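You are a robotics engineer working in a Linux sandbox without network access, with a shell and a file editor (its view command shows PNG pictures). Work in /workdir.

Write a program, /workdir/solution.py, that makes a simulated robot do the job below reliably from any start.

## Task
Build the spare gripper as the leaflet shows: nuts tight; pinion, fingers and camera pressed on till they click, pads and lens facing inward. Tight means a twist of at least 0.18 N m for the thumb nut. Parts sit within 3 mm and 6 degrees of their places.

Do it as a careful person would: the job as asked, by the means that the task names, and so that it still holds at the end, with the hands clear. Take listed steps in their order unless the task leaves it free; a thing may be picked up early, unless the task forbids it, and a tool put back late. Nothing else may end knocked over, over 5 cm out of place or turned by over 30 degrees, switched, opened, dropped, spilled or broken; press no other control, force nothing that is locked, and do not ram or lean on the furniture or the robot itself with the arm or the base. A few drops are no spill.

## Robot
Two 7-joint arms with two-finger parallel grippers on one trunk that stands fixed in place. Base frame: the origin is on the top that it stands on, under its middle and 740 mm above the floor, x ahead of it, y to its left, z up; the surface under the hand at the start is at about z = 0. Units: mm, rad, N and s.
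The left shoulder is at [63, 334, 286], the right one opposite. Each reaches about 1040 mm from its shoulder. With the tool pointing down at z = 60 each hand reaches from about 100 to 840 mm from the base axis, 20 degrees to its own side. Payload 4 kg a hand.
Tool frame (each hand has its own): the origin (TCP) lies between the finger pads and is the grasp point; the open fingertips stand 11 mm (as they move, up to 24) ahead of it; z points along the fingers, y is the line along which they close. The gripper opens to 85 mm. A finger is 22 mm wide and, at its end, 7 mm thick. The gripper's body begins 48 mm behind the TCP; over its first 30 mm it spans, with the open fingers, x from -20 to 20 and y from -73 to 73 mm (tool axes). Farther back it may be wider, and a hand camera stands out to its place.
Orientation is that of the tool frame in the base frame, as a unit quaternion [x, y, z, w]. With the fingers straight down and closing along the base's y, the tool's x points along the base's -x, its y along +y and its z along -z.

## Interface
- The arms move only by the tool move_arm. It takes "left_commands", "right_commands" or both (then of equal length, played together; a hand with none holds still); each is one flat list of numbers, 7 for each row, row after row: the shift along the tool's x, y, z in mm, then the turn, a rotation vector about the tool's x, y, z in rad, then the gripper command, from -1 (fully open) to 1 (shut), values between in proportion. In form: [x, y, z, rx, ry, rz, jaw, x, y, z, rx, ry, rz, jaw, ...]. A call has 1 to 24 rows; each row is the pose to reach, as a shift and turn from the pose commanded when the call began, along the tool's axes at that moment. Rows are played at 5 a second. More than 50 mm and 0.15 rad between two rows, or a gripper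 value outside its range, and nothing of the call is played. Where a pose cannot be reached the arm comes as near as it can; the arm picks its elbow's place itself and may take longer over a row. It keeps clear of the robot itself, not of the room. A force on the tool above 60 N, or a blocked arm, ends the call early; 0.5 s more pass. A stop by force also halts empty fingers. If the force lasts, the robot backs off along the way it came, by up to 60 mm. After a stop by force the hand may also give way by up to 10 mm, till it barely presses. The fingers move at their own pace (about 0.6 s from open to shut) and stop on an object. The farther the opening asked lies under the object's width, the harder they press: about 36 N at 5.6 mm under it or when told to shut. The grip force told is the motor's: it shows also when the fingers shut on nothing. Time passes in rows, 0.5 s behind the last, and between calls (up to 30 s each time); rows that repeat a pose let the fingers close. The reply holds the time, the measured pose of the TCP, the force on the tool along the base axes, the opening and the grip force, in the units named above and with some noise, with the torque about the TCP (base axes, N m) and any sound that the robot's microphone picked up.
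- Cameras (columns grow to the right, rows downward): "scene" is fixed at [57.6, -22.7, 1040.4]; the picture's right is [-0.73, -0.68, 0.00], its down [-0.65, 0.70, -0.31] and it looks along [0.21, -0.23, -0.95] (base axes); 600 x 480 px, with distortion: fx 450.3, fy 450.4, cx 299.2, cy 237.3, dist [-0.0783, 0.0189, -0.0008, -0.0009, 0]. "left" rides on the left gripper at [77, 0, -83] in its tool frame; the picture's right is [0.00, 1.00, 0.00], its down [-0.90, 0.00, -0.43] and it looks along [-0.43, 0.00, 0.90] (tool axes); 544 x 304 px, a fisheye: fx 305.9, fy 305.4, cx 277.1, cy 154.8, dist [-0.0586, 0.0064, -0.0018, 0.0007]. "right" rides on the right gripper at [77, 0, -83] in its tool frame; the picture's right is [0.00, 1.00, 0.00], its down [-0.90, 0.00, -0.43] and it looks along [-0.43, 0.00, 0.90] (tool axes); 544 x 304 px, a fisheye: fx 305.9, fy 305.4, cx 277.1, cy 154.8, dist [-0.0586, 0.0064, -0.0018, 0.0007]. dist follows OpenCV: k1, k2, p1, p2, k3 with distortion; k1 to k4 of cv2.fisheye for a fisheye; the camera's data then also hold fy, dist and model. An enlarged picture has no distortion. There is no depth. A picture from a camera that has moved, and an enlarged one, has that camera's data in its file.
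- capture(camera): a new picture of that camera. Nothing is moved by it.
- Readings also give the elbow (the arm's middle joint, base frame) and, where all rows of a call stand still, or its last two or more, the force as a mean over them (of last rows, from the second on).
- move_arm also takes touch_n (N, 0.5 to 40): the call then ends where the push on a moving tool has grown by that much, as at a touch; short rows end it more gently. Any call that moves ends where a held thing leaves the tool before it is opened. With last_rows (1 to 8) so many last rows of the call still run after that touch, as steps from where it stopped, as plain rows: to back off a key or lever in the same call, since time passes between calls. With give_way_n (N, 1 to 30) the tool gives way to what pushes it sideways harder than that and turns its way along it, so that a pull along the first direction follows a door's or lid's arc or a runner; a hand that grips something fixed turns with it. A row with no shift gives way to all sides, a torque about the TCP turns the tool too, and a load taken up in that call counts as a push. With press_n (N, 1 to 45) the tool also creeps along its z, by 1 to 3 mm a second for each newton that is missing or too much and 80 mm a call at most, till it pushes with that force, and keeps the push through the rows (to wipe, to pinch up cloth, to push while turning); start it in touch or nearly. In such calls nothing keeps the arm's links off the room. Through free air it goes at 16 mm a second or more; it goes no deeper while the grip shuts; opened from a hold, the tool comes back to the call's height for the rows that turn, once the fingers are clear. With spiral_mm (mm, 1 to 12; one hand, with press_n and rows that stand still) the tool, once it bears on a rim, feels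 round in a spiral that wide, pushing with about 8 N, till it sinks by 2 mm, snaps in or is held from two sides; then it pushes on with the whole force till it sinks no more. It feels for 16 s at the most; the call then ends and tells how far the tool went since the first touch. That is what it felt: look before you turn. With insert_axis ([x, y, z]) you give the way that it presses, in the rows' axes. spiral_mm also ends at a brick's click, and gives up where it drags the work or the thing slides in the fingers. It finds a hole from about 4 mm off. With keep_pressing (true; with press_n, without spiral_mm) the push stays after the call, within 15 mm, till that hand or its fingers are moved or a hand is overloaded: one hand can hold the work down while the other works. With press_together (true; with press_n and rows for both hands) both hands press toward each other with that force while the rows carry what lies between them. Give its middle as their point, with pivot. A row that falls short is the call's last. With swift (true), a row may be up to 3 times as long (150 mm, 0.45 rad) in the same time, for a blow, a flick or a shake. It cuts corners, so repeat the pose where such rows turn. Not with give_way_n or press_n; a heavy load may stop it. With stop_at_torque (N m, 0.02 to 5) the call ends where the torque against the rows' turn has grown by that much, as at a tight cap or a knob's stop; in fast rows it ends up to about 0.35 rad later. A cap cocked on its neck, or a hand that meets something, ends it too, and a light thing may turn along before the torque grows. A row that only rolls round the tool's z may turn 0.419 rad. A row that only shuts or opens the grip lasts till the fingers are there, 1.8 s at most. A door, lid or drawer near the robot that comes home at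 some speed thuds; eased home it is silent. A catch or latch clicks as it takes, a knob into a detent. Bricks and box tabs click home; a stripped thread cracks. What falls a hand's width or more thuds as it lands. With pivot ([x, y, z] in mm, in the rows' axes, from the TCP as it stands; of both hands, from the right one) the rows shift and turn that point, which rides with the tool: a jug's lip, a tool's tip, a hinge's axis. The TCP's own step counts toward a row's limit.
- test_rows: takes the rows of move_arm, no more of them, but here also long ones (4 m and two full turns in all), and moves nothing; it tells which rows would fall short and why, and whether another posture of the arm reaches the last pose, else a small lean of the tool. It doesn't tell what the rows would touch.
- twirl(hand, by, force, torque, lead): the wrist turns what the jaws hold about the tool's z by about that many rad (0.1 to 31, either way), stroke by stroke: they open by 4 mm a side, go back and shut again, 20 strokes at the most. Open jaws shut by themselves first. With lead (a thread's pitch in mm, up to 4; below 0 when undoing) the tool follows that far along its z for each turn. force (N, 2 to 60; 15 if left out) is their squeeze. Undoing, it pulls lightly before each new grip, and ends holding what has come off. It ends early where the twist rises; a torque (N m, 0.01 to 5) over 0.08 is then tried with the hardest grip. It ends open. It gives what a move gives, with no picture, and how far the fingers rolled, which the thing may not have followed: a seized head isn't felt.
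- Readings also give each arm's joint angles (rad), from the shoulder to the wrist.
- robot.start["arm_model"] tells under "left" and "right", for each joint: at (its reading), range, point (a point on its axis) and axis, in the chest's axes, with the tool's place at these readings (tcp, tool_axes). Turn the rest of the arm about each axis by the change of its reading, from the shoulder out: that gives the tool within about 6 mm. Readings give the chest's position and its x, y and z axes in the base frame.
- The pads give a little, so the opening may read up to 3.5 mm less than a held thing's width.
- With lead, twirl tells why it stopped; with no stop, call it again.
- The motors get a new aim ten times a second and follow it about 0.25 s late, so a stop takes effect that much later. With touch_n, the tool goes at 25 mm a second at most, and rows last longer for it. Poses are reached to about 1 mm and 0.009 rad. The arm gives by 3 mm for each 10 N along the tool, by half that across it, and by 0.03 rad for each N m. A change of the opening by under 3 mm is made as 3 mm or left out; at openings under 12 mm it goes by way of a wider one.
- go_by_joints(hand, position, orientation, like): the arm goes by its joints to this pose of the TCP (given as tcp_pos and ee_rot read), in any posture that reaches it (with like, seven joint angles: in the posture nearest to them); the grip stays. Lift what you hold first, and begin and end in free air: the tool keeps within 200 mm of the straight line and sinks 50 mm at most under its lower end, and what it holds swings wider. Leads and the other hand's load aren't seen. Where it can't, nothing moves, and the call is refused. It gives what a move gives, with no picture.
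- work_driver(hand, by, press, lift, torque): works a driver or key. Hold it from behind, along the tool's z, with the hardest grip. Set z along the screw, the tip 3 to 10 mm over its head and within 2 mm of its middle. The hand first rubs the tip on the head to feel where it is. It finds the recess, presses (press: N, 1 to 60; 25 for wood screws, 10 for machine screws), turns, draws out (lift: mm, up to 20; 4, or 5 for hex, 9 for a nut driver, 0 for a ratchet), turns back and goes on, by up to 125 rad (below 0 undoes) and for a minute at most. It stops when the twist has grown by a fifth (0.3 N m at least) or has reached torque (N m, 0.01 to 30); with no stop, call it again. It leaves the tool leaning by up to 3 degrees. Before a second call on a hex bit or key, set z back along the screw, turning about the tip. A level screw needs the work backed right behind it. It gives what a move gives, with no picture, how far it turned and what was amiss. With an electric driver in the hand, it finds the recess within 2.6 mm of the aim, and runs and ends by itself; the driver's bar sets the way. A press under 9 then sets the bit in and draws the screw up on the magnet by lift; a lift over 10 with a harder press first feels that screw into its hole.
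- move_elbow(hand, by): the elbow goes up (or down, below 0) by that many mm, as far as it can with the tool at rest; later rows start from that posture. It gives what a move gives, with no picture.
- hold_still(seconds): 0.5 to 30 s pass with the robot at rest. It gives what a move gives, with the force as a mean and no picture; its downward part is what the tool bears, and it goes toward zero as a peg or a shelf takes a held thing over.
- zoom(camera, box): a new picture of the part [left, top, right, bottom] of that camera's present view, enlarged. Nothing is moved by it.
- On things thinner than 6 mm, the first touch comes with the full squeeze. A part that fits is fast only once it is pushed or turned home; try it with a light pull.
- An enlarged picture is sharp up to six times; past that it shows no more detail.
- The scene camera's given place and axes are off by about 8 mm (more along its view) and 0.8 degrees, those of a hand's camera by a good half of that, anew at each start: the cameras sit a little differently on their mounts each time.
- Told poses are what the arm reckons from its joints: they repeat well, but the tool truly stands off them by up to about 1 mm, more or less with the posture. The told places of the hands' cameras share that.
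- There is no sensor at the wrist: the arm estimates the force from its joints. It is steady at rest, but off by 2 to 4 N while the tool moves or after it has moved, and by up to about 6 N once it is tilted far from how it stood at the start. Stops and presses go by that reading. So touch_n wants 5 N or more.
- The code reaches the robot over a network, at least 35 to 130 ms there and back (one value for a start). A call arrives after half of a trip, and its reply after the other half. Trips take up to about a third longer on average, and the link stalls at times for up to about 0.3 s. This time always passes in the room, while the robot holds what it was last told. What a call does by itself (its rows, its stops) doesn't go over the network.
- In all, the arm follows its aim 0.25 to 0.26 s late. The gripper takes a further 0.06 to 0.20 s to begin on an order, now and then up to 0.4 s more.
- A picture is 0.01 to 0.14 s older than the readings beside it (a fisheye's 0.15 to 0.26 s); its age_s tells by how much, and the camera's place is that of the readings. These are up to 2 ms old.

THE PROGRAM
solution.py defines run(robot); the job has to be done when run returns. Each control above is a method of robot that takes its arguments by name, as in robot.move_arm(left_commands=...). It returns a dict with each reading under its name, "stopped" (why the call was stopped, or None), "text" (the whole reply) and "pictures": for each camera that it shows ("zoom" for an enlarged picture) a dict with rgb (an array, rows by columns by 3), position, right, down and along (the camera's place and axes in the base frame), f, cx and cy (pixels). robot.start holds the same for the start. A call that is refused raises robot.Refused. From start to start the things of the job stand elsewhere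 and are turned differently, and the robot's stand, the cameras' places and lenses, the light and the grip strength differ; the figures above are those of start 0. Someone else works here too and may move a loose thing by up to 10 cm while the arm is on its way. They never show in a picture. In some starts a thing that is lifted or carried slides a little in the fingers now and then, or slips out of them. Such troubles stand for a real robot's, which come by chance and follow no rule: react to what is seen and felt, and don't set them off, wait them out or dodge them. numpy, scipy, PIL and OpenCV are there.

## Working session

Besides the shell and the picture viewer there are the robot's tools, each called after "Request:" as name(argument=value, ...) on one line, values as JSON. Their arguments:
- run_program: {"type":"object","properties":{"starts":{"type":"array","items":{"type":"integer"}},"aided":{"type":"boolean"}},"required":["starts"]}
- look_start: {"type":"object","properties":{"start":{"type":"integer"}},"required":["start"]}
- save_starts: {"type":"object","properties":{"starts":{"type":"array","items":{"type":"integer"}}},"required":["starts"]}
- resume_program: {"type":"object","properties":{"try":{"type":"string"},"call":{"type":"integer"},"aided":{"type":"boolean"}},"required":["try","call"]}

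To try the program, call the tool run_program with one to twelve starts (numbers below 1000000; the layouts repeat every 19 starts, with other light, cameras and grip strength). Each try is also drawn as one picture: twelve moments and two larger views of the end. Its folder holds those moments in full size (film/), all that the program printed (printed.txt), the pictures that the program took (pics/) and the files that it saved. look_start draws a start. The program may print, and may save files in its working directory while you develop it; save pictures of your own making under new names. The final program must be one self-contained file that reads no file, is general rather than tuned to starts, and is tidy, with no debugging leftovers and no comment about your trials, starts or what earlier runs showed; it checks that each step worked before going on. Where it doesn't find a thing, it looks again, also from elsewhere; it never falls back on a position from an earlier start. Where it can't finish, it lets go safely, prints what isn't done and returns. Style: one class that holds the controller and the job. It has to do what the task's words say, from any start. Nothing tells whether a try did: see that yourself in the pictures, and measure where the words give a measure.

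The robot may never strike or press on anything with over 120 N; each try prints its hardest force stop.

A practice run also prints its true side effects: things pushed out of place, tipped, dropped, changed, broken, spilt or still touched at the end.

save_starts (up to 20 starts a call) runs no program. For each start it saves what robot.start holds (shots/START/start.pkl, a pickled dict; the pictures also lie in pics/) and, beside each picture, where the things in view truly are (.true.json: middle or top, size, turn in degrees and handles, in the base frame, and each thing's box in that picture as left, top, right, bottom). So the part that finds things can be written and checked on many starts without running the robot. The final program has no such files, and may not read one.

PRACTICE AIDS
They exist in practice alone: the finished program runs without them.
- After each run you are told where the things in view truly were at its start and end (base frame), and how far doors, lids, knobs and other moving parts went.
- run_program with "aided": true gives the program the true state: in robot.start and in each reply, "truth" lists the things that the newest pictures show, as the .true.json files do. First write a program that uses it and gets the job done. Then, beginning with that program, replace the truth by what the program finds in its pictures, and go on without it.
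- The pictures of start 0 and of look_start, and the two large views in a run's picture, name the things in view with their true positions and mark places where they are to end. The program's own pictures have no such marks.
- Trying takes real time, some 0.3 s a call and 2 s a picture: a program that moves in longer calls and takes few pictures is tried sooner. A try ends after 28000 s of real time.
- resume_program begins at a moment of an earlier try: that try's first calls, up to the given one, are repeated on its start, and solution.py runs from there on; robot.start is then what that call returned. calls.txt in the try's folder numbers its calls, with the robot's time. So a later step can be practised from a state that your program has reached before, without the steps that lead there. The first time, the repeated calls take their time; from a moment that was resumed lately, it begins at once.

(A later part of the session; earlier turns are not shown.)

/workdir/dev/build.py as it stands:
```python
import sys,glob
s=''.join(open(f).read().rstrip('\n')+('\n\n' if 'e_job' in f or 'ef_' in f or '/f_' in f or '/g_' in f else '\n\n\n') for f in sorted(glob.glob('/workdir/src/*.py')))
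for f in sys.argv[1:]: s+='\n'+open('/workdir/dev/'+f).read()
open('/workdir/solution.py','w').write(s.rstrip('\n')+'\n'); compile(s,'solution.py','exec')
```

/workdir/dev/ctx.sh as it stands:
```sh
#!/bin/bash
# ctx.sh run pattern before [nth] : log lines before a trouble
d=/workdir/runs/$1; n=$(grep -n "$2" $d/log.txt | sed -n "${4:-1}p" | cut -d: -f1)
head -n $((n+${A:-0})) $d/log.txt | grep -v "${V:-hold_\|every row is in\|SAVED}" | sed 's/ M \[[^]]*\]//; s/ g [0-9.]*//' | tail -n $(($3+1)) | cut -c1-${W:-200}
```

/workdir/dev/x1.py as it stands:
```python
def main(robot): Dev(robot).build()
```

```bash
cd /workdir && grep -v "hold_\|every row" runs/026_start47/log.txt | sed 's/ M \[[^]]*\]//' | cut -c1-190 | grep -v "go_by"
```

```text
===== pinion 219.30
  #125 221.20 move_ r  [-282.07    5.53  115.56] lean 23 F [-1.7, 0.0, -1.8] w 85.10 g 0.00  
ident 27 [-302.  -45.    9.] ['pinion'] pinion 0.91/237 pinion 0.41/-59 TRUE [-0.7 -1.1 -0.8] tilt 15 cpu 1.58
fit 28 pinion share 0.91 len 575 change [ 0.17 -0.03  0.06  0.03  0.04  0.01]
LOCATED pinion [-301.74  -44.64    8.58] tilt 15 TRUE [-0.7 -1.1 -0.8] tilt 15
plan 7.90 right leans 23.11 30.02 w 26 gc 2.31 hov 97 to [ 0.21  0.78 62.4 ] cpu 23.70
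  #145 290.20 move_ r  [-282.      6.59  116.06] lean 23 F [-1.8, -0.5, -1.9] w 37.50 g 0.10  
  #147 291.50 move_ r  [-294.54  -17.18   79.96] lean 23 F [-3.1, 0.3, -1.0] w 37.50 g 0.00  
fit 29 pinion share 0.96 len 351 change [ 0.58  0.02 -0.1   0.14 -0.35  0.05]
  #149 292.50 move_ r  [-294.19  -17.54   79.76] lean 23 F [-1.8, 0.0, -0.5] w 37.50 g 0.00  
  #150 295.20 move_ r {'touch_n': 10} [-301.28  -37.56   32.05] lean 23 F [-1.5, 0.2, -1.0] w 37.50 g 0.10  
  #151 296.40 move_ r  [-301.28  -37.56   32.15] lean 23 F [-1.5, 0.4, -1.0] w 24.90 g 38.80  
  #152 298.00 move_ r {'touch_n': 18} [-304.76  -35.09   51.65] lean 23 F [-1.6, -0.4, -2.7] w 24.90 g 39.30  
  #153 300.00 move_ r  [-281.37    6.24  116.36] lean 23 F [-1.2, 0.5, -2.5] w 24.90 g 38.70  
load 30 True share 0.86 [-0.09  0.03  0.02 -0.18  0.29  1.75] TRUE [-1.1 -0.7 -1.2] tilt 16
fit 31 housing share 0.76 len 1408 change [ 0.24  0.85 -0.16  0.01 -0.02 -0.12]
fit 32 motor share 0.68 len 187 change [-0.57 -0.69  0.    0.    0.    0.2 ]
load 33 True share 0.86 [-0.07  0.01  0.03 -0.06 -0.04 -0.01] TRUE [-1.5  0.1 -1.1] tilt 1
  #163 307.30 move_ r  [  8.55   1.2  102.64] lean 30 F [-3.1, 0.5, 0.0] w 24.90 g 38.90  
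  #164 308.60 move_ r {'touch_n': 6} [ 8.12  1.21 98.64] lean 30 F [-2.9, 1.9, -1.6] w 24.90 g 38.80  stopped in row 3 (right hand): TOUCH
left [-0.57 -0.06  9.09]
  #165 310.80 move_ r {'press_n': 8} [ 8.26  1.35 98.54] lean 31 F [-3.2, 1.4, 7.3] w 24.90 g 38.90  
left [-0.43  0.09  8.99]
  #166 320.40 move_ r {'press_n': 8, 'spiral_mm': 2.5} [ 9.25 -0.06 91.24] lean 30 F [-2.5, 0.9, 0.9] w 24.90 g 38.80  the right tool went since the first touch: [-0.4, -1.6, -7.2] | stopped
STOPPED 166 move_arm stopped in row 8 (right hand): it sank and bears again, or is held from two sides; the commanded pose is now the measured one
left [ 0.56 -1.32  1.69]
  #167 321.40 move_ r  [ 9.18 -0.13 91.14] lean 30 F [-3.0, 0.7, -0.5] w 33.60 g 0.20  
  #168 322.60 move_ r  [  8.85   1.18 144.64] lean 30 F [-3.2, 0.9, -0.5] w 33.60 g 0.00  
  #170 326.40 move_ r  [  0.1   -1.26 155.55] lean 0 F [-2.3, 0.6, 0.4] w 0.00 g 30.60  
  #172 327.90 move_ r  [  0.85  -1.58 103.75] lean 0 F [-1.2, -0.1, 0.3] w 0.00 g 31.30  
  #173 329.30 move_ r {'touch_n': 6} [ 0.42 -0.87 96.55] lean 0 F [-1.8, 1.0, 0.1] w 0.00 g 31.50  stopped in row 3 (right hand): TOUCH
left [0.14 0.26 1.41]
  #174 331.10 move_ r {'press_n': 22} [ 0.56 -0.45 95.45] lean 0 F [-1.9, -1.7, 21.4] w 0.00 g 28.80  heard: snap
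left [0.28 0.69 0.31]
  #175 332.20 move_ r  [ -0.33  -2.53 147.15] lean 0 F [-2.0, 0.4, -0.7] w 0.00 g 30.60  
  #176 333.60 move_ r  [  0.17  -2.04 146.95] lean 0 F [-1.8, 1.2, -0.5] w 85.10 g 0.00  
  #177 334.40 move_ r  [  0.17  -2.04 146.95] lean 0 F [-1.7, 1.3, -0.5] w 85.10 g 0.10  
fit 34 housing share 0.79 len 4361 change [ 0.16  0.25 -0.32  0.03 -0.04 -0.  ]
CHECK 35 pinion [-0.18 -0.48  0.91] tilt 0.5 share 0.75 clicked True TRUE [-0.7 -0.  -0.8] tilt 0
SAVED pinion call 183
real 113.33 28.75
```

```bash
cd /workdir && python dev/build.py devrun.py x1.py && cp -r src dev/src_027
```

```text
(no output)
```

Request:
run_program(starts=[57,58,59,60,61,63,66,68,69,70,72,73], aided=true)

```text
start 57: the program ran to its end; ended at 1524 s after 877 calls; force stops 0; side effects: none; picture: runs/027_start57/film.png
truly, at the start (base frame, mm): servo motor middle [138.0, -155.0, 26.0], turned -90.0 degrees; toothed rack middle [440.0, -404.0, 16.0], turned -98.0 degrees; toothed rack middle [387.0, -90.0, 20.0], turned 56.0 degrees; slotted cover middle [337.0, -360.0, 21.0], turned -90.0 degrees; camera bracket middle [257.0, -410.0, 47.0], turned -90.0 degrees; thumb nut middle [101.0, 81.0, 8.0], turned -44.0 degrees; gripper finger middle [191.0, -482.0, 13.0], turned -150.0 degrees; thumb nut middle [69.0, -137.0, 8.0], turned -160.0 degrees; gripper finger middle [265.0, -324.0, 16.0], turned 143.0 degrees; brass pinion middle [378.0, 61.0, 9.0], turned 134.0 degrees; wrist camera middle [424.0, -261.0, 15.0], turned -161.0 degrees; gripper leaflet middle [586.0, -92.0, 133.0], turned -97.0 degrees; small peg board middle [262.0, 191.0, 79.0], turned 180.0 degrees; gripper housing middle [249.0, -170.0, 47.0], turned -90.0 degrees
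truly, at the end (base frame, mm): servo motor middle [237.0, -170.0, 47.0], turned -90.0 degrees; toothed rack middle [245.0, -168.0, 78.0], turned 90.0 degrees; slotted cover middle [237.0, -169.0, 75.0], turned -90.0 degrees; camera bracket middle [297.0, -170.0, 59.0], turned -90.0 degrees; thumb nut middle [237.0, -96.0, 85.0], turned -57.0 degrees; gripper finger middle [237.0, -136.0, 112.0], turned -90.0 degrees; thumb nut middle [237.0, -244.0, 85.0], turned -176.0 degrees; gripper finger middle [236.0, -202.0, 112.0], turned 90.0 degrees; wrist camera middle [294.0, -170.0, 101.0], turned -90.0 degrees; stand foot middle [246.0, 450.0, 21.0], turned -90.0 degrees; small peg board middle [262.0, 191.0, 79.0], turned 180.0 degrees; hexagon plug middle [301.0, 298.0, 18.0], turned -90.0 degrees; hexagon plug middle [301.0, 238.0, 18.0], turned -90.0 degrees; hexagon plug middle [211.0, 298.0, 18.0], turned -90.0 degrees
#100 pinion: the pinion is not where it was
#713 second finger: the second finger does not sit in its place
#737 second finger: the finger did not come up with the hand
#877 The gripper is built.

start 58: the program ran to its end; ended at 1209 s after 713 calls; force stops 0; side effects: none; picture: runs/027_start58/film.png
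truly, at the start (base frame, mm): servo motor middle [459.0, 106.0, 23.0], turned 30.0 degrees; toothed rack middle [406.0, -91.0, 20.0], turned -168.0 degrees; toothed rack middle [153.0, 181.0, 22.0], turned 135.0 degrees; slotted cover middle [337.0, -260.0, 21.0], turned -90.0 degrees; camera bracket middle [257.0, -310.0, 47.0], turned -90.0 degrees; thumb nut middle [418.0, 213.0, 8.0], turned -100.0 degrees; gripper finger middle [127.0, -128.0, 10.0], turned 131.0 degrees; thumb nut middle [275.0, 229.0, 8.0], turned -124.0 degrees; gripper finger middle [470.0, -200.0, 10.0], turned -169.0 degrees; brass pinion middle [363.0, 92.0, 11.0], turned 161.0 degrees; wrist camera middle [261.0, -240.0, 21.0], turned -129.0 degrees; gripper leaflet middle [650.0, -180.0, 133.0], turned -98.0 degrees; gripper housing middle [249.0, -70.0, 47.0], turned -90.0 degrees; small peg board middle [262.0, 291.0, 79.0], turned 180.0 degrees
truly, at the end (base frame, mm): servo motor middle [237.0, -70.0, 47.0], turned 90.0 degrees; toothed rack middle [228.0, -69.0, 78.0], turned -90.0 degrees; toothed rack middle [246.0, -69.0, 78.0], turned 90.0 degrees; slotted cover middle [237.0, -70.0, 75.0], turned -90.0 degrees; camera bracket middle [297.0, -70.0, 59.0], turned -90.0 degrees; thumb nut middle [237.0, 4.0, 85.0], turned -117.0 degrees; gripper finger middle [236.0, -36.0, 112.0], turned -89.0 degrees; thumb nut middle [237.0, -144.0, 85.0], turned -115.0 degrees; gripper finger middle [237.0, -102.0, 112.0], turned 90.0 degrees; wrist camera middle [294.0, -70.0, 101.0], turned -90.0 degrees; small peg board middle [262.0, 291.0, 79.0], turned 180.0 degrees; stand foot middle [246.0, 550.0, 21.0], turned -90.0 degrees; hexagon plug middle [211.0, 398.0, 18.0], turned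 -90.0 degrees; hexagon plug middle [301.0, 398.0, 18.0], turned -90.0 degrees; hexagon plug middle [211.0, 338.0, 18.0], turned -90.0 degrees; hexagon plug middle [301.0, 338.0, 18.0], turned -90.0 degrees
#713 The gripper is built.

start 59: the program ran to its end; ended at 1447 s after 804 calls; force stops 1, the hardest at 60 N; side effects: none; picture: runs/027_start59/film.png
truly, at the start (base frame, mm): servo motor middle [100.0, -232.0, 23.0], turned 147.0 degrees; toothed rack middle [316.0, 107.0, 16.0], turned 91.0 degrees; toothed rack middle [218.0, 174.0, 16.0], turned -96.0 degrees; slotted cover middle [422.0, -158.0, 21.0], turned -45.0 degrees; camera bracket middle [401.0, -250.0, 47.0], turned -45.0 degrees; thumb nut middle [150.0, -182.0, 8.0], turned 61.0 degrees; gripper finger middle [322.0, -285.0, 16.0], turned -3.0 degrees; thumb nut middle [10.0, 146.0, 8.0], turned -11.0 degrees; gripper finger middle [465.0, -85.0, 10.0], turned 176.0 degrees; brass pinion middle [289.0, 19.0, 11.0], turned -20.0 degrees; wrist camera middle [506.0, -276.0, 15.0], turned 175.0 degrees; gripper leaflet middle [474.0, 189.0, 133.0], turned -49.0 degrees; gripper housing middle [226.0, -85.0, 47.0], turned -45.0 degrees
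truly, at the end (base frame, mm): servo motor middle [218.0, -94.0, 47.0], turned 135.0 degrees; toothed rack middle [223.0, -89.0, 78.0], turned 135.0 degrees; toothed rack middle [211.0, -99.0, 78.0], turned -45.0 degrees; slotted cover middle [218.0, -94.0, 75.0], turned -45.0 degrees; camera bracket middle [260.0, -52.0, 59.0], turned -45.0 degrees; thumb nut middle [269.0, -146.0, 85.0], turned 42.0 degrees; gripper finger middle [193.0, -70.0, 112.0], turned -45.0 degrees; thumb nut middle [165.0, -42.0, 85.0], turned -47.0 degrees; gripper finger middle [242.0, -118.0, 112.0], turned 135.0 degrees; wrist camera middle [258.0, -53.0, 101.0], turned -45.0 degrees; stand leaflet middle [100.0, 665.0, 133.0], turned -45.0 degrees
#425 second nut: the hand met something on its way down to the nut
#804 The gripper is built.

start 60: the program ran to its end; ended at 1598 s after 877 calls; force stops 0; side effects: none; picture: runs/027_start60/film.png
truly, at the start (base frame, mm): servo motor middle [403.0, -278.0, 23.0], turned 96.0 degrees; toothed rack middle [-26.0, -158.0, 16.0], turned -25.0 degrees; toothed rack middle [360.0, -471.0, 19.0], turned -27.0 degrees; slotted cover middle [287.0, -610.0, 21.0], turned -90.0 degrees; camera bracket middle [207.0, -660.0, 47.0], turned -90.0 degrees; thumb nut middle [-29.0, -322.0, 8.0], turned -178.0 degrees; gripper finger middle [282.0, -732.0, 10.0], turned -133.0 degrees; thumb nut middle [262.0, -240.0, 14.0], turned 172.0 degrees; gripper finger middle [306.0, -342.0, 16.0], turned -121.0 degrees; brass pinion middle [332.0, -402.0, 8.0], turned 150.0 degrees; wrist camera middle [433.0, -608.0, 15.0], turned 49.0 degrees; gripper leaflet middle [564.0, -320.0, 133.0], turned -84.0 degrees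; small peg board middle [212.0, -59.0, 79.0], turned 180.0 degrees; gripper housing middle [199.0, -420.0, 47.0], turned -90.0 degrees; stand leaflet middle [641.0, 200.0, 133.0], turned -90.0 degrees; hexagon plug middle [251.0, -12.0, 18.0], turned -90.0 degrees
truly, at the end (base frame, mm): servo motor middle [187.0, -421.0, 47.0], turned 90.0 degrees; toothed rack middle [195.0, -420.0, 78.0], turned 90.0 degrees; toothed rack middle [179.0, -419.0, 78.0], turned -89.0 degrees; slotted cover middle [188.0, -421.0, 75.0], turned -90.0 degrees; camera bracket middle [247.0, -420.0, 59.0], turned -90.0 degrees; thumb nut middle [187.0, -346.0, 85.0], turned -3.0 degrees; gripper finger middle [187.0, -454.0, 112.0], turned 91.0 degrees; thumb nut middle [187.0, -494.0, 85.0], turned 116.0 degrees; gripper finger middle [187.0, -385.0, 112.0], turned -90.0 degrees; brass pinion middle [187.0, -421.0, 67.0], turned -147.0 degrees; wrist camera middle [245.0, -420.0, 101.0], turned -90.0 degrees; stand upright middle [210.0, 354.0, 13.0], turned -90.0 degrees; stand foot middle [196.0, 200.0, 21.0], turned -90.0 degrees
#405 second nut: no free way for the left arm
#413 second nut: no free way for the left arm
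#426 second nut: no free way for the left arm
#428 second nut: no free way for the left arm
#438 second nut: no free way for the left arm
#877 The gripper is built.

start 61: the program ran to its end; ended at 1472 s after 857 calls; force stops 0; side effects: none; picture: runs/027_start61/film.png
truly, at the start (base frame, mm): servo motor middle [405.0, 196.0, 15.0], turned 104.0 degrees; toothed rack middle [167.0, 113.0, 20.0], turned 28.0 degrees; toothed rack middle [457.0, -151.0, 16.0], turned 137.0 degrees; slotted cover middle [326.0, -270.0, 21.0], turned -91.0 degrees; camera bracket middle [257.0, -310.0, 47.0], turned -90.0 degrees; thumb nut middle [469.0, 84.0, 8.0], turned -121.0 degrees; gripper finger middle [359.0, -52.0, 16.0], turned -57.0 degrees; thumb nut middle [143.0, 223.0, 8.0], turned 28.0 degrees; gripper finger middle [162.0, 27.0, 16.0], turned 137.0 degrees; brass pinion middle [305.0, 211.0, 11.0], turned -178.0 degrees; wrist camera middle [99.0, -96.0, 15.0], turned -26.0 degrees; gripper leaflet middle [669.0, -88.0, 133.0], turned -92.0 degrees; small peg board middle [262.0, 291.0, 79.0], turned 180.0 degrees; gripper housing middle [249.0, -70.0, 47.0], turned -90.0 degrees
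truly, at the end (base frame, mm): servo motor middle [237.0, -70.0, 47.0], turned 90.0 degrees; toothed rack middle [229.0, -69.0, 78.0], turned -90.0 degrees; slotted cover middle [238.0, -70.0, 75.0], turned -90.0 degrees; camera bracket middle [297.0, -70.0, 59.0], turned -90.0 degrees; thumb nut middle [237.0, -144.0, 85.0], turned -148.0 degrees; gripper finger middle [237.0, -36.0, 112.0], turned -90.0 degrees; thumb nut middle [237.0, 4.0, 85.0], turned -29.0 degrees; gripper finger middle [237.0, -104.0, 112.0], turned 90.0 degrees; wrist camera middle [294.0, -70.0, 101.0], turned -90.0 degrees; small peg board middle [262.0, 291.0, 79.0], turned 180.0 degrees; stand foot middle [246.0, 550.0, 21.0], turned -90.0 degrees; hexagon plug middle [211.0, 398.0, 18.0], turned -90.0 degrees; hexagon plug middle [301.0, 398.0, 18.0], turned -90.0 degrees; hexagon plug middle [211.0, 338.0, 18.0], turned -90.0 degrees; hexagon plug middle [301.0, 338.0, 18.0], turned -90.0 degrees
#101 motor: the motor is not where it was
#442 second nut: go_by_joints was refused: it found no way there; nothing moved
#857 The gripper is built.

start 63: the program ran to its end; ended at 1317 s after 759 calls; force stops 0; side effects: none; picture: runs/027_start63/film.png
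truly, at the start (base frame, mm): servo motor middle [98.0, -124.0, 27.0], turned -4.0 degrees; toothed rack middle [404.0, 22.0, 16.0], turned -5.0 degrees; toothed rack middle [25.0, -214.0, 16.0], turned 98.0 degrees; slotted cover middle [423.0, -176.0, 21.0], turned -45.0 degrees; camera bracket middle [401.0, -250.0, 47.0], turned -45.0 degrees; thumb nut middle [252.0, 126.0, 8.0], turned 52.0 degrees; gripper finger middle [379.0, -372.0, 14.0], turned 6.0 degrees; thumb nut middle [113.0, -3.0, 14.0], turned -54.0 degrees; gripper finger middle [304.0, 0.0, 16.0], turned 68.0 degrees; brass pinion middle [102.0, 136.0, 11.0], turned -158.0 degrees; wrist camera middle [256.0, -294.0, 15.0], turned -159.0 degrees; gripper leaflet middle [599.0, 92.0, 133.0], turned -34.0 degrees; gripper housing middle [226.0, -85.0, 47.0], turned -45.0 degrees
truly, at the end (base frame, mm): servo motor middle [217.0, -93.0, 47.0], turned -45.0 degrees; toothed rack middle [211.0, -99.0, 78.0], turned -45.0 degrees; slotted cover middle [217.0, -95.0, 75.0], turned -45.0 degrees; camera bracket middle [260.0, -51.0, 59.0], turned -45.0 degrees; thumb nut middle [165.0, -42.0, 85.0], turned 16.0 degrees; gripper finger middle [242.0, -118.0, 112.0], turned 135.0 degrees; thumb nut middle [269.0, -146.0, 85.0], turned -75.0 degrees; gripper finger middle [193.0, -69.0, 112.0], turned -45.0 degrees; wrist camera middle [258.0, -53.0, 101.0], turned -45.0 degrees; stand leaflet middle [99.0, 665.0, 133.0], turned -45.0 degrees
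#596 second finger: the right arm was stopped on its way: stopped (right hand): the held thing left the tool; the commanded pose is now the measured one
#759 The gripper is built.

start 66: the program ran to its end; ended at 706 s after 270 calls; force stops 0; side effects: none; picture: runs/027_start66/film.png
truly, at the start (base frame, mm): servo motor middle [256.0, 198.0, 23.0], turned -152.0 degrees; toothed rack middle [457.0, 13.0, 16.0], turned -40.0 degrees; toothed rack middle [155.0, 206.0, 19.0], turned 106.0 degrees; slotted cover middle [422.0, -158.0, 21.0], turned -45.0 degrees; camera bracket middle [401.0, -250.0, 47.0], turned -45.0 degrees; thumb nut middle [91.0, -161.0, 8.0], turned -52.0 degrees; gripper finger middle [339.0, 47.0, 10.0], turned -113.0 degrees; thumb nut middle [98.0, 38.0, 14.0], turned 46.0 degrees; gripper finger middle [545.0, -97.0, 10.0], turned 50.0 degrees; brass pinion middle [-28.0, 87.0, 8.0], turned -69.0 degrees; wrist camera middle [527.0, -279.0, 15.0], turned -48.0 degrees; gripper leaflet middle [476.0, 211.0, 133.0], turned -41.0 degrees; gripper housing middle [226.0, -85.0, 47.0], turned -45.0 degrees
truly, at the end (base frame, mm): servo motor middle [217.0, -94.0, 47.0], turned 135.0 degrees; toothed rack middle [457.0, 13.0, 16.0], turned -40.0 degrees; toothed rack middle [155.0, 206.0, 19.0], turned 106.0 degrees; slotted cover middle [422.0, -158.0, 21.0], turned -45.0 degrees; camera bracket middle [401.0, -250.0, 47.0], turned -45.0 degrees; thumb nut middle [91.0, -161.0, 8.0], turned -52.0 degrees; gripper finger middle [339.0, 47.0, 10.0], turned -113.0 degrees; thumb nut middle [98.0, 38.0, 14.0], turned 46.0 degrees; gripper finger middle [545.0, -97.0, 10.0], turned 50.0 degrees;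 brass pinion middle [-28.0, 87.0, 8.0], turned -69.0 degrees; wrist camera middle [527.0, -279.0, 15.0], turned -48.0 degrees; stand leaflet middle [100.0, 665.0, 133.0], turned -45.0 degrees
#103 pinion: no way to grip the pinion
#127 pinion: no way to grip the pinion
#147 pinion: no way to grip the pinion
#171 pinion: no way to grip the pinion
#191 pinion: no way to grip the pinion
#214 pinion: no way to grip the pinion
#239 pinion: no way to grip the pinion
#262 pinion: no way to grip the pinion
#270 Not done: pinion, first rack, second rack, cover, first nut, second nut, first finger, second finger, bracket, camera

start 68: the program ran to its end; ended at 1424 s after 820 calls; force stops 0; side effects: none; picture: runs/027_start68/film.png
truly, at the start (base frame, mm): servo motor middle [172.0, -207.0, 27.0], turned -147.0 degrees; toothed rack middle [10.0, -216.0, 16.0], turned 132.0 degrees; toothed rack middle [271.0, -222.0, 20.0], turned -173.0 degrees; slotted cover middle [287.0, -710.0, 21.0], turned -90.0 degrees; camera bracket middle [207.0, -760.0, 47.0], turned -90.0 degrees; thumb nut middle [43.0, -435.0, 8.0], turned 123.0 degrees; gripper finger middle [31.0, -557.0, 10.0], turned -90.0 degrees; thumb nut middle [-32.0, -459.0, 8.0], turned 100.0 degrees; gripper finger middle [321.0, -551.0, 15.0], turned 95.0 degrees; brass pinion middle [387.0, -425.0, 5.0], turned 113.0 degrees; wrist camera middle [334.0, -480.0, 19.0], turned 130.0 degrees; gripper housing middle [199.0, -520.0, 47.0], turned -90.0 degrees; stand leaflet middle [641.0, 100.0, 133.0], turned -90.0 degrees; small peg board middle [212.0, -159.0, 79.0], turned 180.0 degrees; hexagon plug middle [251.0, -52.0, 18.0], turned -90.0 degrees; hexagon plug middle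 [251.0, -112.0, 18.0], turned -90.0 degrees
truly, at the end (base frame, mm): servo motor middle [187.0, -520.0, 47.0], turned 90.0 degrees; toothed rack middle [179.0, -519.0, 78.0], turned -90.0 degrees; toothed rack middle [196.0, -519.0, 78.0], turned 90.0 degrees; slotted cover middle [188.0, -521.0, 75.0], turned -90.0 degrees; camera bracket middle [247.0, -520.0, 59.0], turned -90.0 degrees; thumb nut middle [187.0, -594.0, 85.0], turned 91.0 degrees; gripper finger middle [188.0, -552.0, 112.0], turned 91.0 degrees; thumb nut middle [187.0, -446.0, 85.0], turned 121.0 degrees; gripper finger middle [187.0, -486.0, 112.0], turned -90.0 degrees; brass pinion middle [187.0, -520.0, 67.0], turned 101.0 degrees; wrist camera middle [244.0, -520.0, 101.0], turned -90.0 degrees; stand gusset middle [262.0, 365.0, 59.0], turned -90.0 degrees; stand gusset middle [152.0, 365.0, 59.0], turned -90.0 degrees; stand upright middle [215.0, 313.0, 13.0], turned -90.0 degrees; stand upright middle [210.0, 254.0, 13.0], turned -90.0 degrees
#612 first finger: the finger does not go in
#615 first finger: the right arm was stopped on its way: stopped (right hand): the held thing left the tool; the commanded pose is now the measured one
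#820 The gripper is built.

start 69: the program ran to its end; ended at 1243 s after 724 calls; force stops 0; side effects: none; picture: runs/027_start69/film.png
truly, at the start (base frame, mm): servo motor middle [399.0, 107.0, 23.0], turned -62.0 degrees; toothed rack middle [124.0, -3.0, 22.0], turned 73.0 degrees; toothed rack middle [223.0, -283.0, 16.0], turned 30.0 degrees; slotted cover middle [460.0, 37.0, 21.0], turned 0.0 degrees; camera bracket middle [510.0, -43.0, 47.0], turned 0.0 degrees; thumb nut middle [23.0, 186.0, 8.0], turned 140.0 degrees; gripper finger middle [601.0, -103.0, 10.0], turned 4.0 degrees; thumb nut middle [20.0, -125.0, 14.0], turned 27.0 degrees; gripper finger middle [325.0, -257.0, 10.0], turned -3.0 degrees; brass pinion middle [-51.0, -106.0, 8.0], turned 35.0 degrees; wrist camera middle [408.0, -249.0, 15.0], turned -168.0 degrees; gripper leaflet middle [406.0, 262.0, 133.0], turned -4.0 degrees; gripper housing middle [270.0, -50.0, 47.0], turned 0.0 degrees
truly, at the end (base frame, mm): servo motor middle [270.0, -63.0, 47.0], turned 0.0 degrees; toothed rack middle [269.0, -54.0, 78.0], turned 180.0 degrees; toothed rack middle [270.0, -71.0, 78.0], turned 0.0 degrees; slotted cover middle [270.0, -62.0, 75.0], turned 0.0 degrees; camera bracket middle [270.0, -3.0, 59.0], turned 0.0 degrees; thumb nut middle [344.0, -63.0, 85.0], turned 124.0 degrees; gripper finger middle [302.0, -63.0, 112.0], turned 180.0 degrees; thumb nut middle [196.0, -63.0, 85.0], turned 3.0 degrees; gripper finger middle [236.0, -63.0, 112.0], turned 1.0 degrees; wrist camera middle [270.0, -5.0, 101.0], turned 0.0 degrees; gripper leaflet middle [406.0, 262.0, 133.0], turned -4.0 degrees
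#724 The gripper is built.

start 70: the program ran to its end; ended at 1257 s after 723 calls; force stops 0; side effects: none; picture: runs/027_start70/film.png
truly, at the start (base frame, mm): servo motor middle [145.0, 149.0, 29.0], turned -123.0 degrees; toothed rack middle [305.0, 50.0, 16.0], turned -61.0 degrees; toothed rack middle [53.0, -136.0, 16.0], turned -76.0 degrees; slotted cover middle [422.0, -158.0, 21.0], turned -45.0 degrees; camera bracket middle [401.0, -250.0, 47.0], turned -45.0 degrees; thumb nut middle [-7.0, -178.0, 8.0], turned -104.0 degrees; gripper finger middle [338.0, -197.0, 16.0], turned 82.0 degrees; thumb nut middle [67.0, 47.0, 14.0], turned -15.0 degrees; gripper finger middle [190.0, -281.0, 10.0], turned 42.0 degrees; brass pinion middle [104.0, 7.0, 11.0], turned 81.0 degrees; wrist camera middle [266.0, -339.0, 15.0], turned 134.0 degrees; gripper leaflet middle [527.0, 116.0, 133.0], turned -52.0 degrees; gripper housing middle [226.0, -85.0, 47.0], turned -45.0 degrees
truly, at the end (base frame, mm): servo motor middle [217.0, -94.0, 47.0], turned -45.0 degrees; toothed rack middle [212.0, -100.0, 78.0], turned -45.0 degrees; slotted cover middle [217.0, -94.0, 75.0], turned -45.0 degrees; camera bracket middle [260.0, -52.0, 59.0], turned -45.0 degrees; thumb nut middle [165.0, -42.0, 85.0], turned -131.0 degrees; gripper finger middle [241.0, -118.0, 112.0], turned 135.0 degrees; thumb nut middle [269.0, -146.0, 85.0], turned -11.0 degrees; gripper finger middle [194.0, -70.0, 112.0], turned -45.0 degrees; wrist camera middle [258.0, -53.0, 101.0], turned -45.0 degrees; stand leaflet middle [100.0, 665.0, 133.0], turned -45.0 degrees
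#723 The gripper is built.

start 72: the program ran to its end; ended at 1514 s after 820 calls; force stops 0; side effects: none; picture: runs/027_start72/film.png
truly, at the start (base frame, mm): servo motor middle [70.0, 196.0, 29.0], turned -50.0 degrees; toothed rack middle [168.0, 185.0, 20.0], turned -128.0 degrees; toothed rack middle [160.0, -202.0, 20.0], turned 74.0 degrees; slotted cover middle [417.0, -178.0, 21.0], turned -46.0 degrees; camera bracket middle [401.0, -250.0, 47.0], turned -45.0 degrees; thumb nut middle [120.0, 56.0, 14.0], turned -141.0 degrees; gripper finger middle [272.0, 81.0, 13.0], turned 166.0 degrees; thumb nut middle [56.0, 93.0, 14.0], turned 142.0 degrees; gripper finger middle [196.0, 71.0, 16.0], turned -168.0 degrees; brass pinion middle [12.0, 125.0, 8.0], turned -118.0 degrees; wrist camera middle [494.0, -304.0, 15.0], turned -36.0 degrees; gripper leaflet middle [544.0, 127.0, 133.0], turned -37.0 degrees
truly, at the end (base frame, mm): servo motor middle [217.0, -93.0, 47.0], turned -45.0 degrees; toothed rack middle [223.0, -87.0, 78.0], turned 135.0 degrees; slotted cover middle [217.0, -94.0, 75.0], turned -45.0 degrees; camera bracket middle [259.0, -52.0, 59.0], turned -45.0 degrees; thumb nut middle [165.0, -42.0, 85.0], turned -166.0 degrees; gripper finger middle [240.0, -117.0, 112.0], turned 135.0 degrees; thumb nut middle [269.0, -146.0, 85.0], turned 105.0 degrees; gripper finger middle [193.0, -70.0, 112.0], turned -45.0 degrees; wrist camera middle [258.0, -53.0, 101.0], turned -45.0 degrees; stand leaflet middle [100.0, 665.0, 133.0], turned -45.0 degrees
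#138 pinion: the hand met something on its way down to the pinion
#820 The gripper is built.

start 73: the program ran to its end; ended at 1324 s after 771 calls; force stops 0; side effects: none; picture: runs/027_start73/film.png
truly, at the start (base frame, mm): servo motor middle [440.0, -65.0, 23.0], turned 64.0 degrees; toothed rack middle [254.0, 111.0, 22.0], turned 64.0 degrees; toothed rack middle [438.0, 151.0, 16.0], turned -132.0 degrees; slotted cover middle [337.0, -260.0, 21.0], turned -90.0 degrees; camera bracket middle [257.0, -310.0, 47.0], turned -90.0 degrees; thumb nut middle [122.0, 13.0, 8.0], turned -18.0 degrees; gripper finger middle [132.0, -129.0, 14.0], turned -63.0 degrees; thumb nut middle [408.0, 274.0, 8.0], turned -81.0 degrees; gripper finger middle [211.0, -257.0, 16.0], turned 70.0 degrees; brass pinion middle [472.0, 49.0, 5.0], turned -170.0 degrees; wrist camera middle [173.0, -434.0, 15.0], turned -165.0 degrees; gripper leaflet middle [625.0, -18.0, 133.0], turned -89.0 degrees; gripper housing middle [249.0, -70.0, 47.0], turned -90.0 degrees
truly, at the end (base frame, mm): servo motor middle [237.0, -69.0, 47.0], turned 90.0 degrees; toothed rack middle [245.0, -70.0, 78.0], turned 90.0 degrees; slotted cover middle [237.0, -70.0, 75.0], turned -90.0 degrees; camera bracket middle [297.0, -70.0, 59.0], turned -90.0 degrees; thumb nut middle [237.0, -144.0, 85.0], turned -57.0 degrees; gripper finger middle [237.0, -36.0, 112.0], turned -90.0 degrees; thumb nut middle [237.0, 4.0, 85.0], turned -119.0 degrees; gripper finger middle [237.0, -103.0, 112.0], turned 90.0 degrees; wrist camera middle [295.0, -70.0, 101.0], turned -91.0 degrees; small peg board middle [262.0, 291.0, 79.0], turned 180.0 degrees; stand foot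 middle [246.0, 550.0, 21.0], turned -90.0 degrees; hexagon plug middle [211.0, 398.0, 18.0], turned -90.0 degrees; hexagon plug middle [301.0, 398.0, 18.0], turned -90.0 degrees; hexagon plug middle [211.0, 338.0, 18.0], turned -90.0 degrees; hexagon plug middle [301.0, 338.0, 18.0], turned -90.0 degrees
#771 The gripper is built.
```

```bash
cd /workdir; for s in 57 58 59 60 61 63 68 69 70 72 73; do echo -n "$s "; grep FINAL runs/027_start$s/log.txt | sed 's/FINAL//; s/\[ */[/g; s/  */ /g; s/ \]/]/g' | cut -c1-330; done; grep -c "heard: snap" runs/027_*/log.txt | tr '\n' ' '; grep -h "heard" runs/027_*/log.txt | sed 's/.*heard/heard/' | cut -c1-40| sort | uniq -c; ls runs/027_start57 | grep -v "^f[0-9]\|pkl"; tail -5 runs/027_start57/printed.txt
```

```text
57  motor [0. 0.4 0.4]/0 pinion [0. 0.4 0.7]/0 1rack [-1. 0.6 0.6]/0 2rack [-1.9 0.1 0.6]/0 cover [-1. 0.4 1.1]/0 1nut [-0.1 0.5 0.6]/0 2nut [0.1 0.3 0.7]/0 1finger [-0.4 0.4 0.8]/0 2finger [-1.6 -0.6 0.8]/0 bracket [-0. 0.3 0.1]/0 camera [-0. -0.2 -0.3]/0
58  motor [-0. 0.4 -0.5]/0 pinion [-0. 0.4 -0.2]/0 1rack [-1.1 -0.3 -0.4]/0 2rack [-1. 1.2 -0.4]/0 cover [-0. 0.4 0.2]/0 1nut [-0.1 0.4 -0.3]/0 2nut [0.1 0.4 -0.4]/0 1finger [-0.4 -0.6 -0.2]/0 2finger [-1.6 0.4 -0.1]/0 bracket [-0. 0.3 -0.8]/0 camera [-0. -0.1 -1.3]/0
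59  motor [0.7 0.4 0.5]/0 pinion [0.7 0.4 0.8]/0 1rack [-0.8 0.1 0.7]/0 2rack [0.8 -0.8 0.7]/0 cover [0.7 0.4 1.2]/0 1nut [-0.6 -0.4 0.7]/0 2nut [0.6 -0.3 0.7]/0 1finger [-0.3 -0.3 0.9]/0 2finger [1. 0.4 0.9]/0 bracket [0.8 -0.3 0.2]/0 camera [0. 0.1 -0.2]/0
60  motor [1. 0.4 0.7]/0 pinion [1. 0.4 1.]/0 1rack [-1.1 0.7 0.9]/0 2rack [0.1 0.2 0.9]/0 cover [1. 1.4 1.4]/0 1nut [-0.1 0.4 0.9]/0 2nut [0.1 0.5 1.]/0 1finger [-1.4 0.4 1.1]/0 2finger [0.4 0.4 1.1]/0 bracket [0. 0.3 0.4]/0 camera [0.1 0.9 -0.]/0
61  motor [0. 0.4 -0.3]/0 pinion [0. 0.4 -0.]/0 1rack [-1. 0.7 -0.2]/0 2rack [0. 1.2 -0.2]/0 cover [0. 1.4 0.4]/0 1nut [-0.1 0.6 -0.1]/0 2nut [0.1 0.2 -0.2]/0 1finger [-0.4 0.3 0.]/0 2finger [0.4 0.5 0.1]/0 bracket [-0.1 0.3 -0.6]/0 camera [-0.1 -0.1 -1.1]/0
63  motor [-0.7 0.4 0.8]/0 pinion [-0.7 0.4 1.1]/0 1rack [-0.7 0.1 0.9]/0 2rack [1.5 -0.1 0.9]/0 cover [0.7 -1. 1.5]/0 1nut [-0.5 -0.2 1.]/0 2nut [0.6 -0.5 1.]/0 1finger [-1. 0.3 1.2]/0 2finger [1.1 0.4 1.2]/0 bracket [-0.1 0.4 0.5]/0 camera [-0.1 0.1 0.1]/0
68  motor [-0. -0.6 0.5]/0 pinion [0. -0.6 0.8]/0 1rack [-1.1 -0.3 0.6]/0 2rack [-0.9 0.2 0.6]/0 cover [1. 0.4 1.2]/0 1nut [-0.1 -0.7 0.6]/0 2nut [0.1 -0.5 0.7]/0 1finger [-0.4 -0.5 0.9]/0 2finger [-1.6 0.4 0.8]/0 bracket [0.1 -0.7 0.2]/0 camera [0.1 -1.1 -0.3]/0
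69  motor [-0. -0.6 -0.1]/0 pinion [0. -0.6 0.2]/0 1rack [-0. -0.3 0.]/0 2rack [-0.9 0.2 0.]/0 cover [0. 0.4 0.6]/0 1nut [-0.1 -0.6 0.1]/0 2nut [0.1 -0.6 0.1]/0 1finger [-0.4 -0.5 0.3]/0 2finger [-1.6 -0.6 0.2]/0 bracket [0. -0.7 -0.5]/0 camera [0. -0.1 -0.9]/0
70  motor [0. -0.3 0.3]/0 pinion [0. -0.3 0.6]/0 1rack [0.7 0.1 0.4]/0 2rack [0.1 -0.1 0.4]/0 cover [0. -0.3 1.]/0 1nut [-0.5 -0.2 0.5]/0 2nut [0.6 -0.5 0.5]/0 1finger [0.4 0.3 0.6]/0 2finger [0.4 -0.3 0.6]/0 bracket [0.6 -0.3 0.]/0 camera [-0.1 0.1 -0.4]/0
72  motor [-0.7 0.4 0.8]/0 pinion [-0.7 0.4 1.1]/0 1rack [-0.7 0.1 1.]/0 2rack [-0.6 0.6 1.]/0 cover [0. -0.3 1.5]/0 1nut [-0.5 -0.3 1.]/0 2nut [0.6 -0.4 1.]/0 1finger [-0.3 -0.4 1.2]/0 2finger [-1. -0.3 1.2]/0 bracket [-0.1 -1. 0.5]/0 camera [-0. 0.1 0.1]/0
73  motor [-1. -0.6 -0.3]/0 pinion [-1. -0.6 -0.]/0 1rack [-1. -0.4 -0.2]/0 2rack [0.1 -0.9 -0.2]/0 cover [0. -0.6 0.4]/0 1nut [-0.1 -0.4 -0.1]/0 2nut [0.1 -0.8 -0.1]/0 1finger [-0.4 -0.7 0.1]/0 2finger [-0.6 -0.5 0.1]/0 bracket [-0.1 -0.7 -0.6]/0 camera [-0.1 -0.2 -1.]/0
runs/027_start57/log.txt:5 runs/027_start58/log.txt:4 runs/027_start59/log.txt:4 runs/027_start60/log.txt:4 runs/027_start61/log.txt:4 runs/027_start63/log.txt:4 runs/027_start66/log.txt:0 runs/027_start68/log.txt:4 runs/027_start69/log.txt:4 runs/027_start70/log.txt:4 runs/027_start72/log.txt:4 runs/027_start73/log.txt:4       1 heard: pop
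     42 heard: snap
      3 heard: snap | stops so far: 1, the harde
      1 heard: thud | stopped (right hand): the 
calls.txt
film
film.png
log.txt
pics
printed.txt
solution.py
#100 pinion: the pinion is not where it was
#713 second finger: the second finger does not sit in its place
#737 second finger: the finger did not come up with the hand
#877 The gripper is built.
```

```bash
cd /workdir && bash dev/ctx.sh 027_start57 "TROUBLE second finger" 26; echo; bash dev/ctx.sh 027_start57 "TROUBLE second finger" 14 2
```

```text
fit 108 rack share 0.00 len 0 change [-0. -0.  0. -0.  0. -0.]
load 109 True share 0.79 [ 0.28 -0.25 -0.66 -0.88  9.69  0.68] TRUE [-1.6  0.5  0.2] tilt 3
  #693 1233.30 move_ l  [ 32.96 -14.74 127.12] lean 47 F [-0.7, 0.6, -1.6] w 22.60  
  #694 1234.50 move_ l {'touch_n': 6} [ 33.46 -15.14 125.22] lean 47 F [-2.1, 0.2, -1.3] w 22.60  stopped in row 3 (left hand): TOUCH
left [ 0.29  0.04 18.13]
  #695 1236.60 move_ l {'press_n': 8} [ 33.96 -15.44 124.82] lean 47 F [-4.0, 2.0, 8.1] w 22.60  
left [ 0.79 -0.26 17.73]
  #696 1243.50 move_ l {'press_n': 8, 'spiral_mm': 2.5} [ 30.66 -18.34 115.02] lean 47 F [-2.3, -0.2, -1.4] w 22.60  the left tool went since the first touch: [-2.7, 3.1, -10.1] | stopped in row 8 (le
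STOPPED 696 move_arm stopped in row 8 (left hand): it sank and bears again, or is held from two sides; the commanded pose is now the measured one
left [-2.51 -3.16  7.93]
  #697 1244.50 move_ l  [ 30.76 -18.34 114.92] lean 47 F [-2.3, -0.9, -2.1] w 31.10  
  #698 1246.90 move_ l  [ 33.04 -14.27 314.82] lean 37 F [-0.8, 1.1, -0.9] w 31.10  
  #699 1250.90 go_by l  [ 25.99  -2.37 235.22] lean 0 F [-0.3, -0.1, 0.9] w 31.10 [ 1.26  0.63  0.04  1.19 -0.03  1.31  0.34] 
  #700 1252.00 move_ l  [ 25.89  -2.47 235.22] lean 0 F [-0.3, -0.2, 0.8] w 0.00  
  #702 1253.50 move_ l  [ 25.87  -2.46 184.42] lean 0 F [-0.2, -0.2, 1.2] w 0.00  
  #703 1254.80 move_ l {'touch_n': 6} [ 25.86  -2.56 173.02] lean 0 F [0.2, -1.0, -0.5] w 0.00  
left [-0.04  0.13 -2.4 ]
  #704 1256.60 move_ l {'press_n': 22} [ 27.66  -2.26 171.12] lean 1 F [-2.1, 4.7, 28.9] w 0.00  heard: snap
left [ 1.75  0.43 -4.31]
  #705 1257.80 move_ l  [ 24.78  -2.97 220.62] lean 0 F [-0.1, -0.6, -1.3] w 0.00  
  #706 1259.20 move_ l  [ 25.18  -3.17 220.72] lean 0 F [0.0, -0.7, -0.8] w 85.10  
  #707 1260.00 move_ l  [ 25.18  -3.17 220.72] lean 0 F [0.1, -0.5, -0.9] w 85.10  
  #708 1262.20 go_by l  [ 44.82 -10.86 293.11] lean 0 F [0.4, 1.4, -0.9] w 85.10 [ 1.25  0.65 -0.05  0.98  0.04  1.51  0.8 ] 
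  #711 1269.70 go_by l  [-43.49  -1.35 277.05] lean 30 F [-1.3, -0.6, -0.7] w 85.10 [ 1.21  0.15  0.03  1.95 -0.08  0.53 -1.07] 
fit 110 housing share 0.86 len 1772 change [ 0.51 -0.25  0.74 -0.05 -0.    0.1 ]
CHECK 111 second finger [ 2.96 -0.23  1.18] tilt 0.1 share 0.88 clicked True TRUE [ 0.1  0.4 -1.1] tilt 0
TROUBLE second finger: the second finger does not sit in its place

  #723 1291.00 go_by l  [-20.26 -36.23 218.6 ] lean 30 F [-0.9, -0.5, -1.8] w 85.10 [ 1.52  0.32  0.03  1.93  0.63  0.6  -2.45] 
  #726 1301.00 go_by l  [ 40.17  -0.38 232.9 ] lean 0 F [0.3, -1.0, -1.3] w 85.10 [ 1.24  0.67 -0.02  1.13  0.02  1.34  0.3 ] 
ident 114 [ 28.  -0. 106.] ['finger'] finger -0.21/-0 finger 0.27/-4 TRUE [ 22.4 -24.6  76.3] tilt 0 cpu 0.72
fit 115 finger share 0.84 len 470 change [ 0.   -0.16 -0.44  0.05 -0.01  0.12]
LOCATED finger [ 30.34   0.08 113.05] tilt 0 TRUE [ 0.2  0.2 -1.1] tilt 0
plan 0.15 left leans 0.31 0.07 w 17.70 gc 0.00 hov 55 to [33.75 -0.04 78.  ] cpu 0.13
  #729 1304.40 go_by l  [ 27.95  -0.13 191.31] lean 0 F [-0.2, 0.4, 0.3] w 85.10 [ 1.23  0.67 -0.04  1.27  0.02  1.19  0.32] 
  #730 1306.00 move_ l  [ 27.85  -0.23 191.41] lean 0 F [-0.3, 0.3, 0.3] w 29.60  
  #732 1307.10 move_ l  [ 27.85  -0.23 191.41] lean 0 F [-0.2, 0.3, 0.4] w 29.60  
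fit 116 finger share 0.74 len 213 change [ 0.11  0.05  0.04 -0.01 -0.06 -0.06]
  #734 1308.00 move_ l  [ 27.85  -0.23 191.41] lean 0 F [-0.3, 0.3, 0.4] w 29.60  
  #735 1311.00 move_ l {'touch_n': 10} [ 27.52  -0.37 136.41] lean 0 F [0.2, 0.0, -0.3] w 29.60  
  #736 1312.00 move_ l  [ 27.42  -0.36 136.21] lean 0 F [0.3, 0.0, -0.3] w 18.10  
  #737 1313.30 move_ l {'touch_n': 18} [ 26.92  -0.37 136.81] lean 0 F [0.4, 0.5, -0.4] w 18.10  stopped in row 4 (left hand): TOUCH
TROUBLE second finger: the finger did not come up with the hand
```

```bash
cd /workdir && awk '/===== second finger/,/TROUBLE/' runs/027_start57/log.txt | grep "^load\|^plan\|^LOC\|^fit\|^left" | cut -c1-160; ls runs/027_start57/pics | tail -3; awk '/did not come up/,/===== bracket/' runs/027_start57/log.txt | grep -v "hold_\|every row\|go_by" | sed 's/ M \[[^]]*\]//' | cut -c1-170
```

```text
fit 99 finger share 0.87 len 679 change [-1.43  1.4   1.73 -0.7  -0.47  0.01]
LOCATED finger [154.19  28.97  15.26] tilt 93 TRUE [-0.  -0.1  0.4] tilt 92
plan 1.45 left leans 2.65 2.81 w 22 gc 0.30 hov 75 to [   4.23 -183.57   11.89] cpu 19.59
fit 100 finger share 0.83 len 281 change [-0.66  0.13 -0.97  0.16  0.2   0.07]
load 101 True share 0.69 [ 0.01 -0.08 -0.27 -0.06  0.02 -0.32] TRUE [0.9 0.1 0.7] tilt 92
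load 102 True share 0.78 [ 0.03 -0.1  -0.09 -0.05 -0.08  0.05] TRUE [0.5 0.9 0.8] tilt 92
left [ 0.57 -0.2  -0.2 ]
fit 104 finger share 0.87 len 660 change [-0.01  0.15  0.69 -0.48 -0.01 -0.78]
LOCATED finger [ -19.92 -159.66   10.47] tilt 92 TRUE [ 0.1  0.3 -0.6] tilt 92
plan 8.14 left leans 54.75 37.53 w 22 gc 0.80 hov 75 to [33.75 -0.04 78.  ] cpu 0.59
fit 105 finger share 0.85 len 220 change [ 0.15  0.04  0.52 -0.01  0.06  0.03]
load 106 True share 0.50 [-0.   -0.06  0.01 -0.32 -0.    0.28] TRUE [-0.3 -0.4 -0.3] tilt 93
fit 107 housing share 0.00 len 0 change [ 0.  0. -0.  0. -0. -0.]
fit 108 rack share 0.00 len 0 change [-0. -0.  0. -0.  0. -0.]
load 109 True share 0.79 [ 0.28 -0.25 -0.66 -0.88  9.69  0.68] TRUE [-1.6  0.5  0.2] tilt 3
left [ 0.29  0.04 18.13]
left [ 0.79 -0.26 17.73]
left [-2.51 -3.16  7.93]
left [-0.04  0.13 -2.4 ]
left [ 1.75  0.43 -4.31]
fit 110 housing share 0.86 len 1772 change [ 0.51 -0.25  0.74 -0.05 -0.    0.1 ]
930_zoom.png
933_zoom.json
933_zoom.png
TROUBLE second finger: the finger did not come up with the hand
SAVED trouble737 call 737
  #739 1316.40 move_ l  [ 27.55   0.27 191.81] lean 0 F [0.3, 0.3, -2.1] w 18.10 g 27.10  heard: pop
load 117 True share 0.79 [-0.02  0.03  0.05 -0.   -0.08  0.03] TRUE [ 0.5  0.2 -0. ] tilt 0
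  #745 1322.10 move_ l  [-82.01 177.69  64.77] lean 0 F [0.6, -0.6, 0.7] w 18.10 g 26.90  
  #746 1323.30 move_ l {'touch_n': 6} [-81.41 177.99  57.97] lean 0 F [-0.4, 1.3, 5.4] w 18.10 g 26.80  
left [ 0.46 -0.08  0.75]
  #747 1324.70 move_ l  [-81.61 177.89  57.87] lean 0 F [0.5, 0.4, -0.1] w 25.90 g 0.10  
  #748 1326.10 move_ l  [-81.87 178.11 131.98] lean 0 F [0.5, -0.1, -1.5] w 25.90 g 0.20  
ident 118 [-81. 178.  27.] ['finger'] finger 0.83/164 finger 0.36/-93 TRUE [ 0.3  0.6 -0.6] tilt 0 cpu 1.07
fit 119 finger share 0.83 len 501 change [-0.4   0.03  0.16  0.    0.08  0.74]
LOCATED finger [-79.24 180.12  34.75] tilt 0 TRUE [ 0.3  0.6 -0.6] tilt 0
plan 1.53 right leans 0.11 0.07 w 17.70 gc 0.00 hov 75 to [33.75 -0.04 78.  ] cpu 0.75
  #759 1347.40 move_ r  [-81.37 177.91 132.97] lean 0 F [0.5, -0.7, -0.2] w 30.00 g 0.00  
  #761 1348.40 move_ r  [-81.18 177.93 112.97] lean 0 F [1.1, 0.5, -0.9] w 30.00 g 0.00  
fit 120 finger share 0.78 len 213 change [ 0.35 -0.21  0.04 -0.17  0.02 -0.72]
  #763 1349.30 move_ r  [-81.28 177.63 113.27] lean 0 F [1.2, 0.5, -2.2] w 30.00 g 0.10  
  #764 1352.50 move_ r {'touch_n': 10} [-81.21 177.79  58.07] lean 0 F [-0.8, -0.4, -0.5] w 30.00 g 0.10  
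  #765 1353.70 move_ r  [-81.31 177.79  58.07] lean 0 F [-1.2, -0.1, -0.2] w 18.10 g 26.10  
  #766 1355.30 move_ r {'touch_n': 18} [-81.2  177.87  78.27] lean 0 F [-1.3, 0.1, -1.5] w 18.10 g 26.50  
  #767 1356.80 move_ r  [-80.97 178.31 133.57] lean 0 F [-0.1, -1.3, -1.6] w 18.10 g 26.70  
load 121 True share 0.79 [-0.05  0.01  0.02 -0.08 -0.12  0.03] TRUE [ 0.1 -0.4 -0.1] tilt 0
fit 122 housing share 0.86 len 745 change [ 0.01  0.51  0.05  0.   -0.01 -0.04]
fit 123 rack share 0.54 len 89 change [ 0.85  1.01  0.    0.    0.   -0.17]
load 124 True share 0.81 [-0.02  0.01  0.08 -0.07  0.04 -0.05] TRUE [ 0.4  0.2 -0.7] tilt 0
  #776 1363.00 move_ r  [ 31.58  -0.03 155.06] lean 0 F [-0.7, 0.3, -0.3] w 18.10 g 26.90  
  #777 1364.20 move_ r {'touch_n': 6} [ 30.47   0.17 152.76] lean 0 F [-1.5, -0.6, 1.1] w 18.10 g 27.00  stopped in row 3 (right hand): TOUCH
left [-0.3   0.23 17.52]
  #778 1366.30 move_ r {'press_n': 8} [ 30.37   0.27 152.66] lean 0 F [-2.2, -1.2, 6.5] w 18.10 g 26.50  
left [-0.4   0.33 17.42]
  #779 1370.90 move_ r {'press_n': 8, 'spiral_mm': 2.5} [ 29.37  -1.33 137.86] lean 0 F [-1.2, 0.2, 2.2] w 18.10 g 26.30  the right tool went since the first touch: [-1.8
STOPPED 779 move_arm stopped in row 8 (right hand): it sank and bears again, or is held from two sides; the commanded pose is now the measured one
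left [-1.41 -1.27  2.62]
  #780 1371.80 move_ r  [ 29.37  -1.43 137.76] lean 0 F [-1.2, 0.1, 0.7] w 25.90 g 0.00  
  #781 1373.00 move_ r  [ 31.    -1.13 191.06] lean 0 F [-0.8, -0.7, -2.5] w 25.90 g 0.10  
  #783 1375.80 move_ r  [ 26.43  -1.05 229.86] lean 0 F [0.0, -0.5, -1.2] w 0.00 g 21.80  
  #785 1377.20 move_ r  [ 26.99  -1.54 179.06] lean 0 F [-0.5, 0.0, -0.7] w 0.00 g 21.50  
  #786 1378.60 move_ r {'touch_n': 6} [ 26.89  -1.04 172.16] lean 0 F [-0.7, 0.6, 0.1] w 0.00 g 16.90  stopped in row 3 (right hand): TOUCH
left [0.07 0.29 1.87]
  #787 1380.40 move_ r {'press_n': 22} [ 25.69   0.16 170.56] lean 0 F [-1.4, 1.4, 21.1] w 0.00 g 16.60  heard: snap
left [-1.13  1.49  0.27]
  #788 1381.60 move_ r  [ 28.02  -3.24 221.76] lean 0 F [-0.6, -1.8, -2.9] w 0.00 g 21.80  
  #789 1383.00 move_ r  [ 27.92  -3.04 221.56] lean 0 F [-0.7, -1.8, -2.7] w 85.10 g 0.20  
  #790 1383.80 move_ r  [ 27.92  -3.04 221.56] lean 0 F [-0.7, -1.8, -2.7] w 85.10 g 0.00  
fit 125 housing share 0.81 len 1744 change [ 0.34 -0.37  0.59  0.05 -0.01 -0.17]
CHECK 126 second finger [ 1.45 -0.16  1.78] tilt 0.2 share 0.86 clicked True TRUE [-0.4 -0.2 -1.6] tilt 0
SAVED second_finger call 796
===== bracket 1390.80
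```

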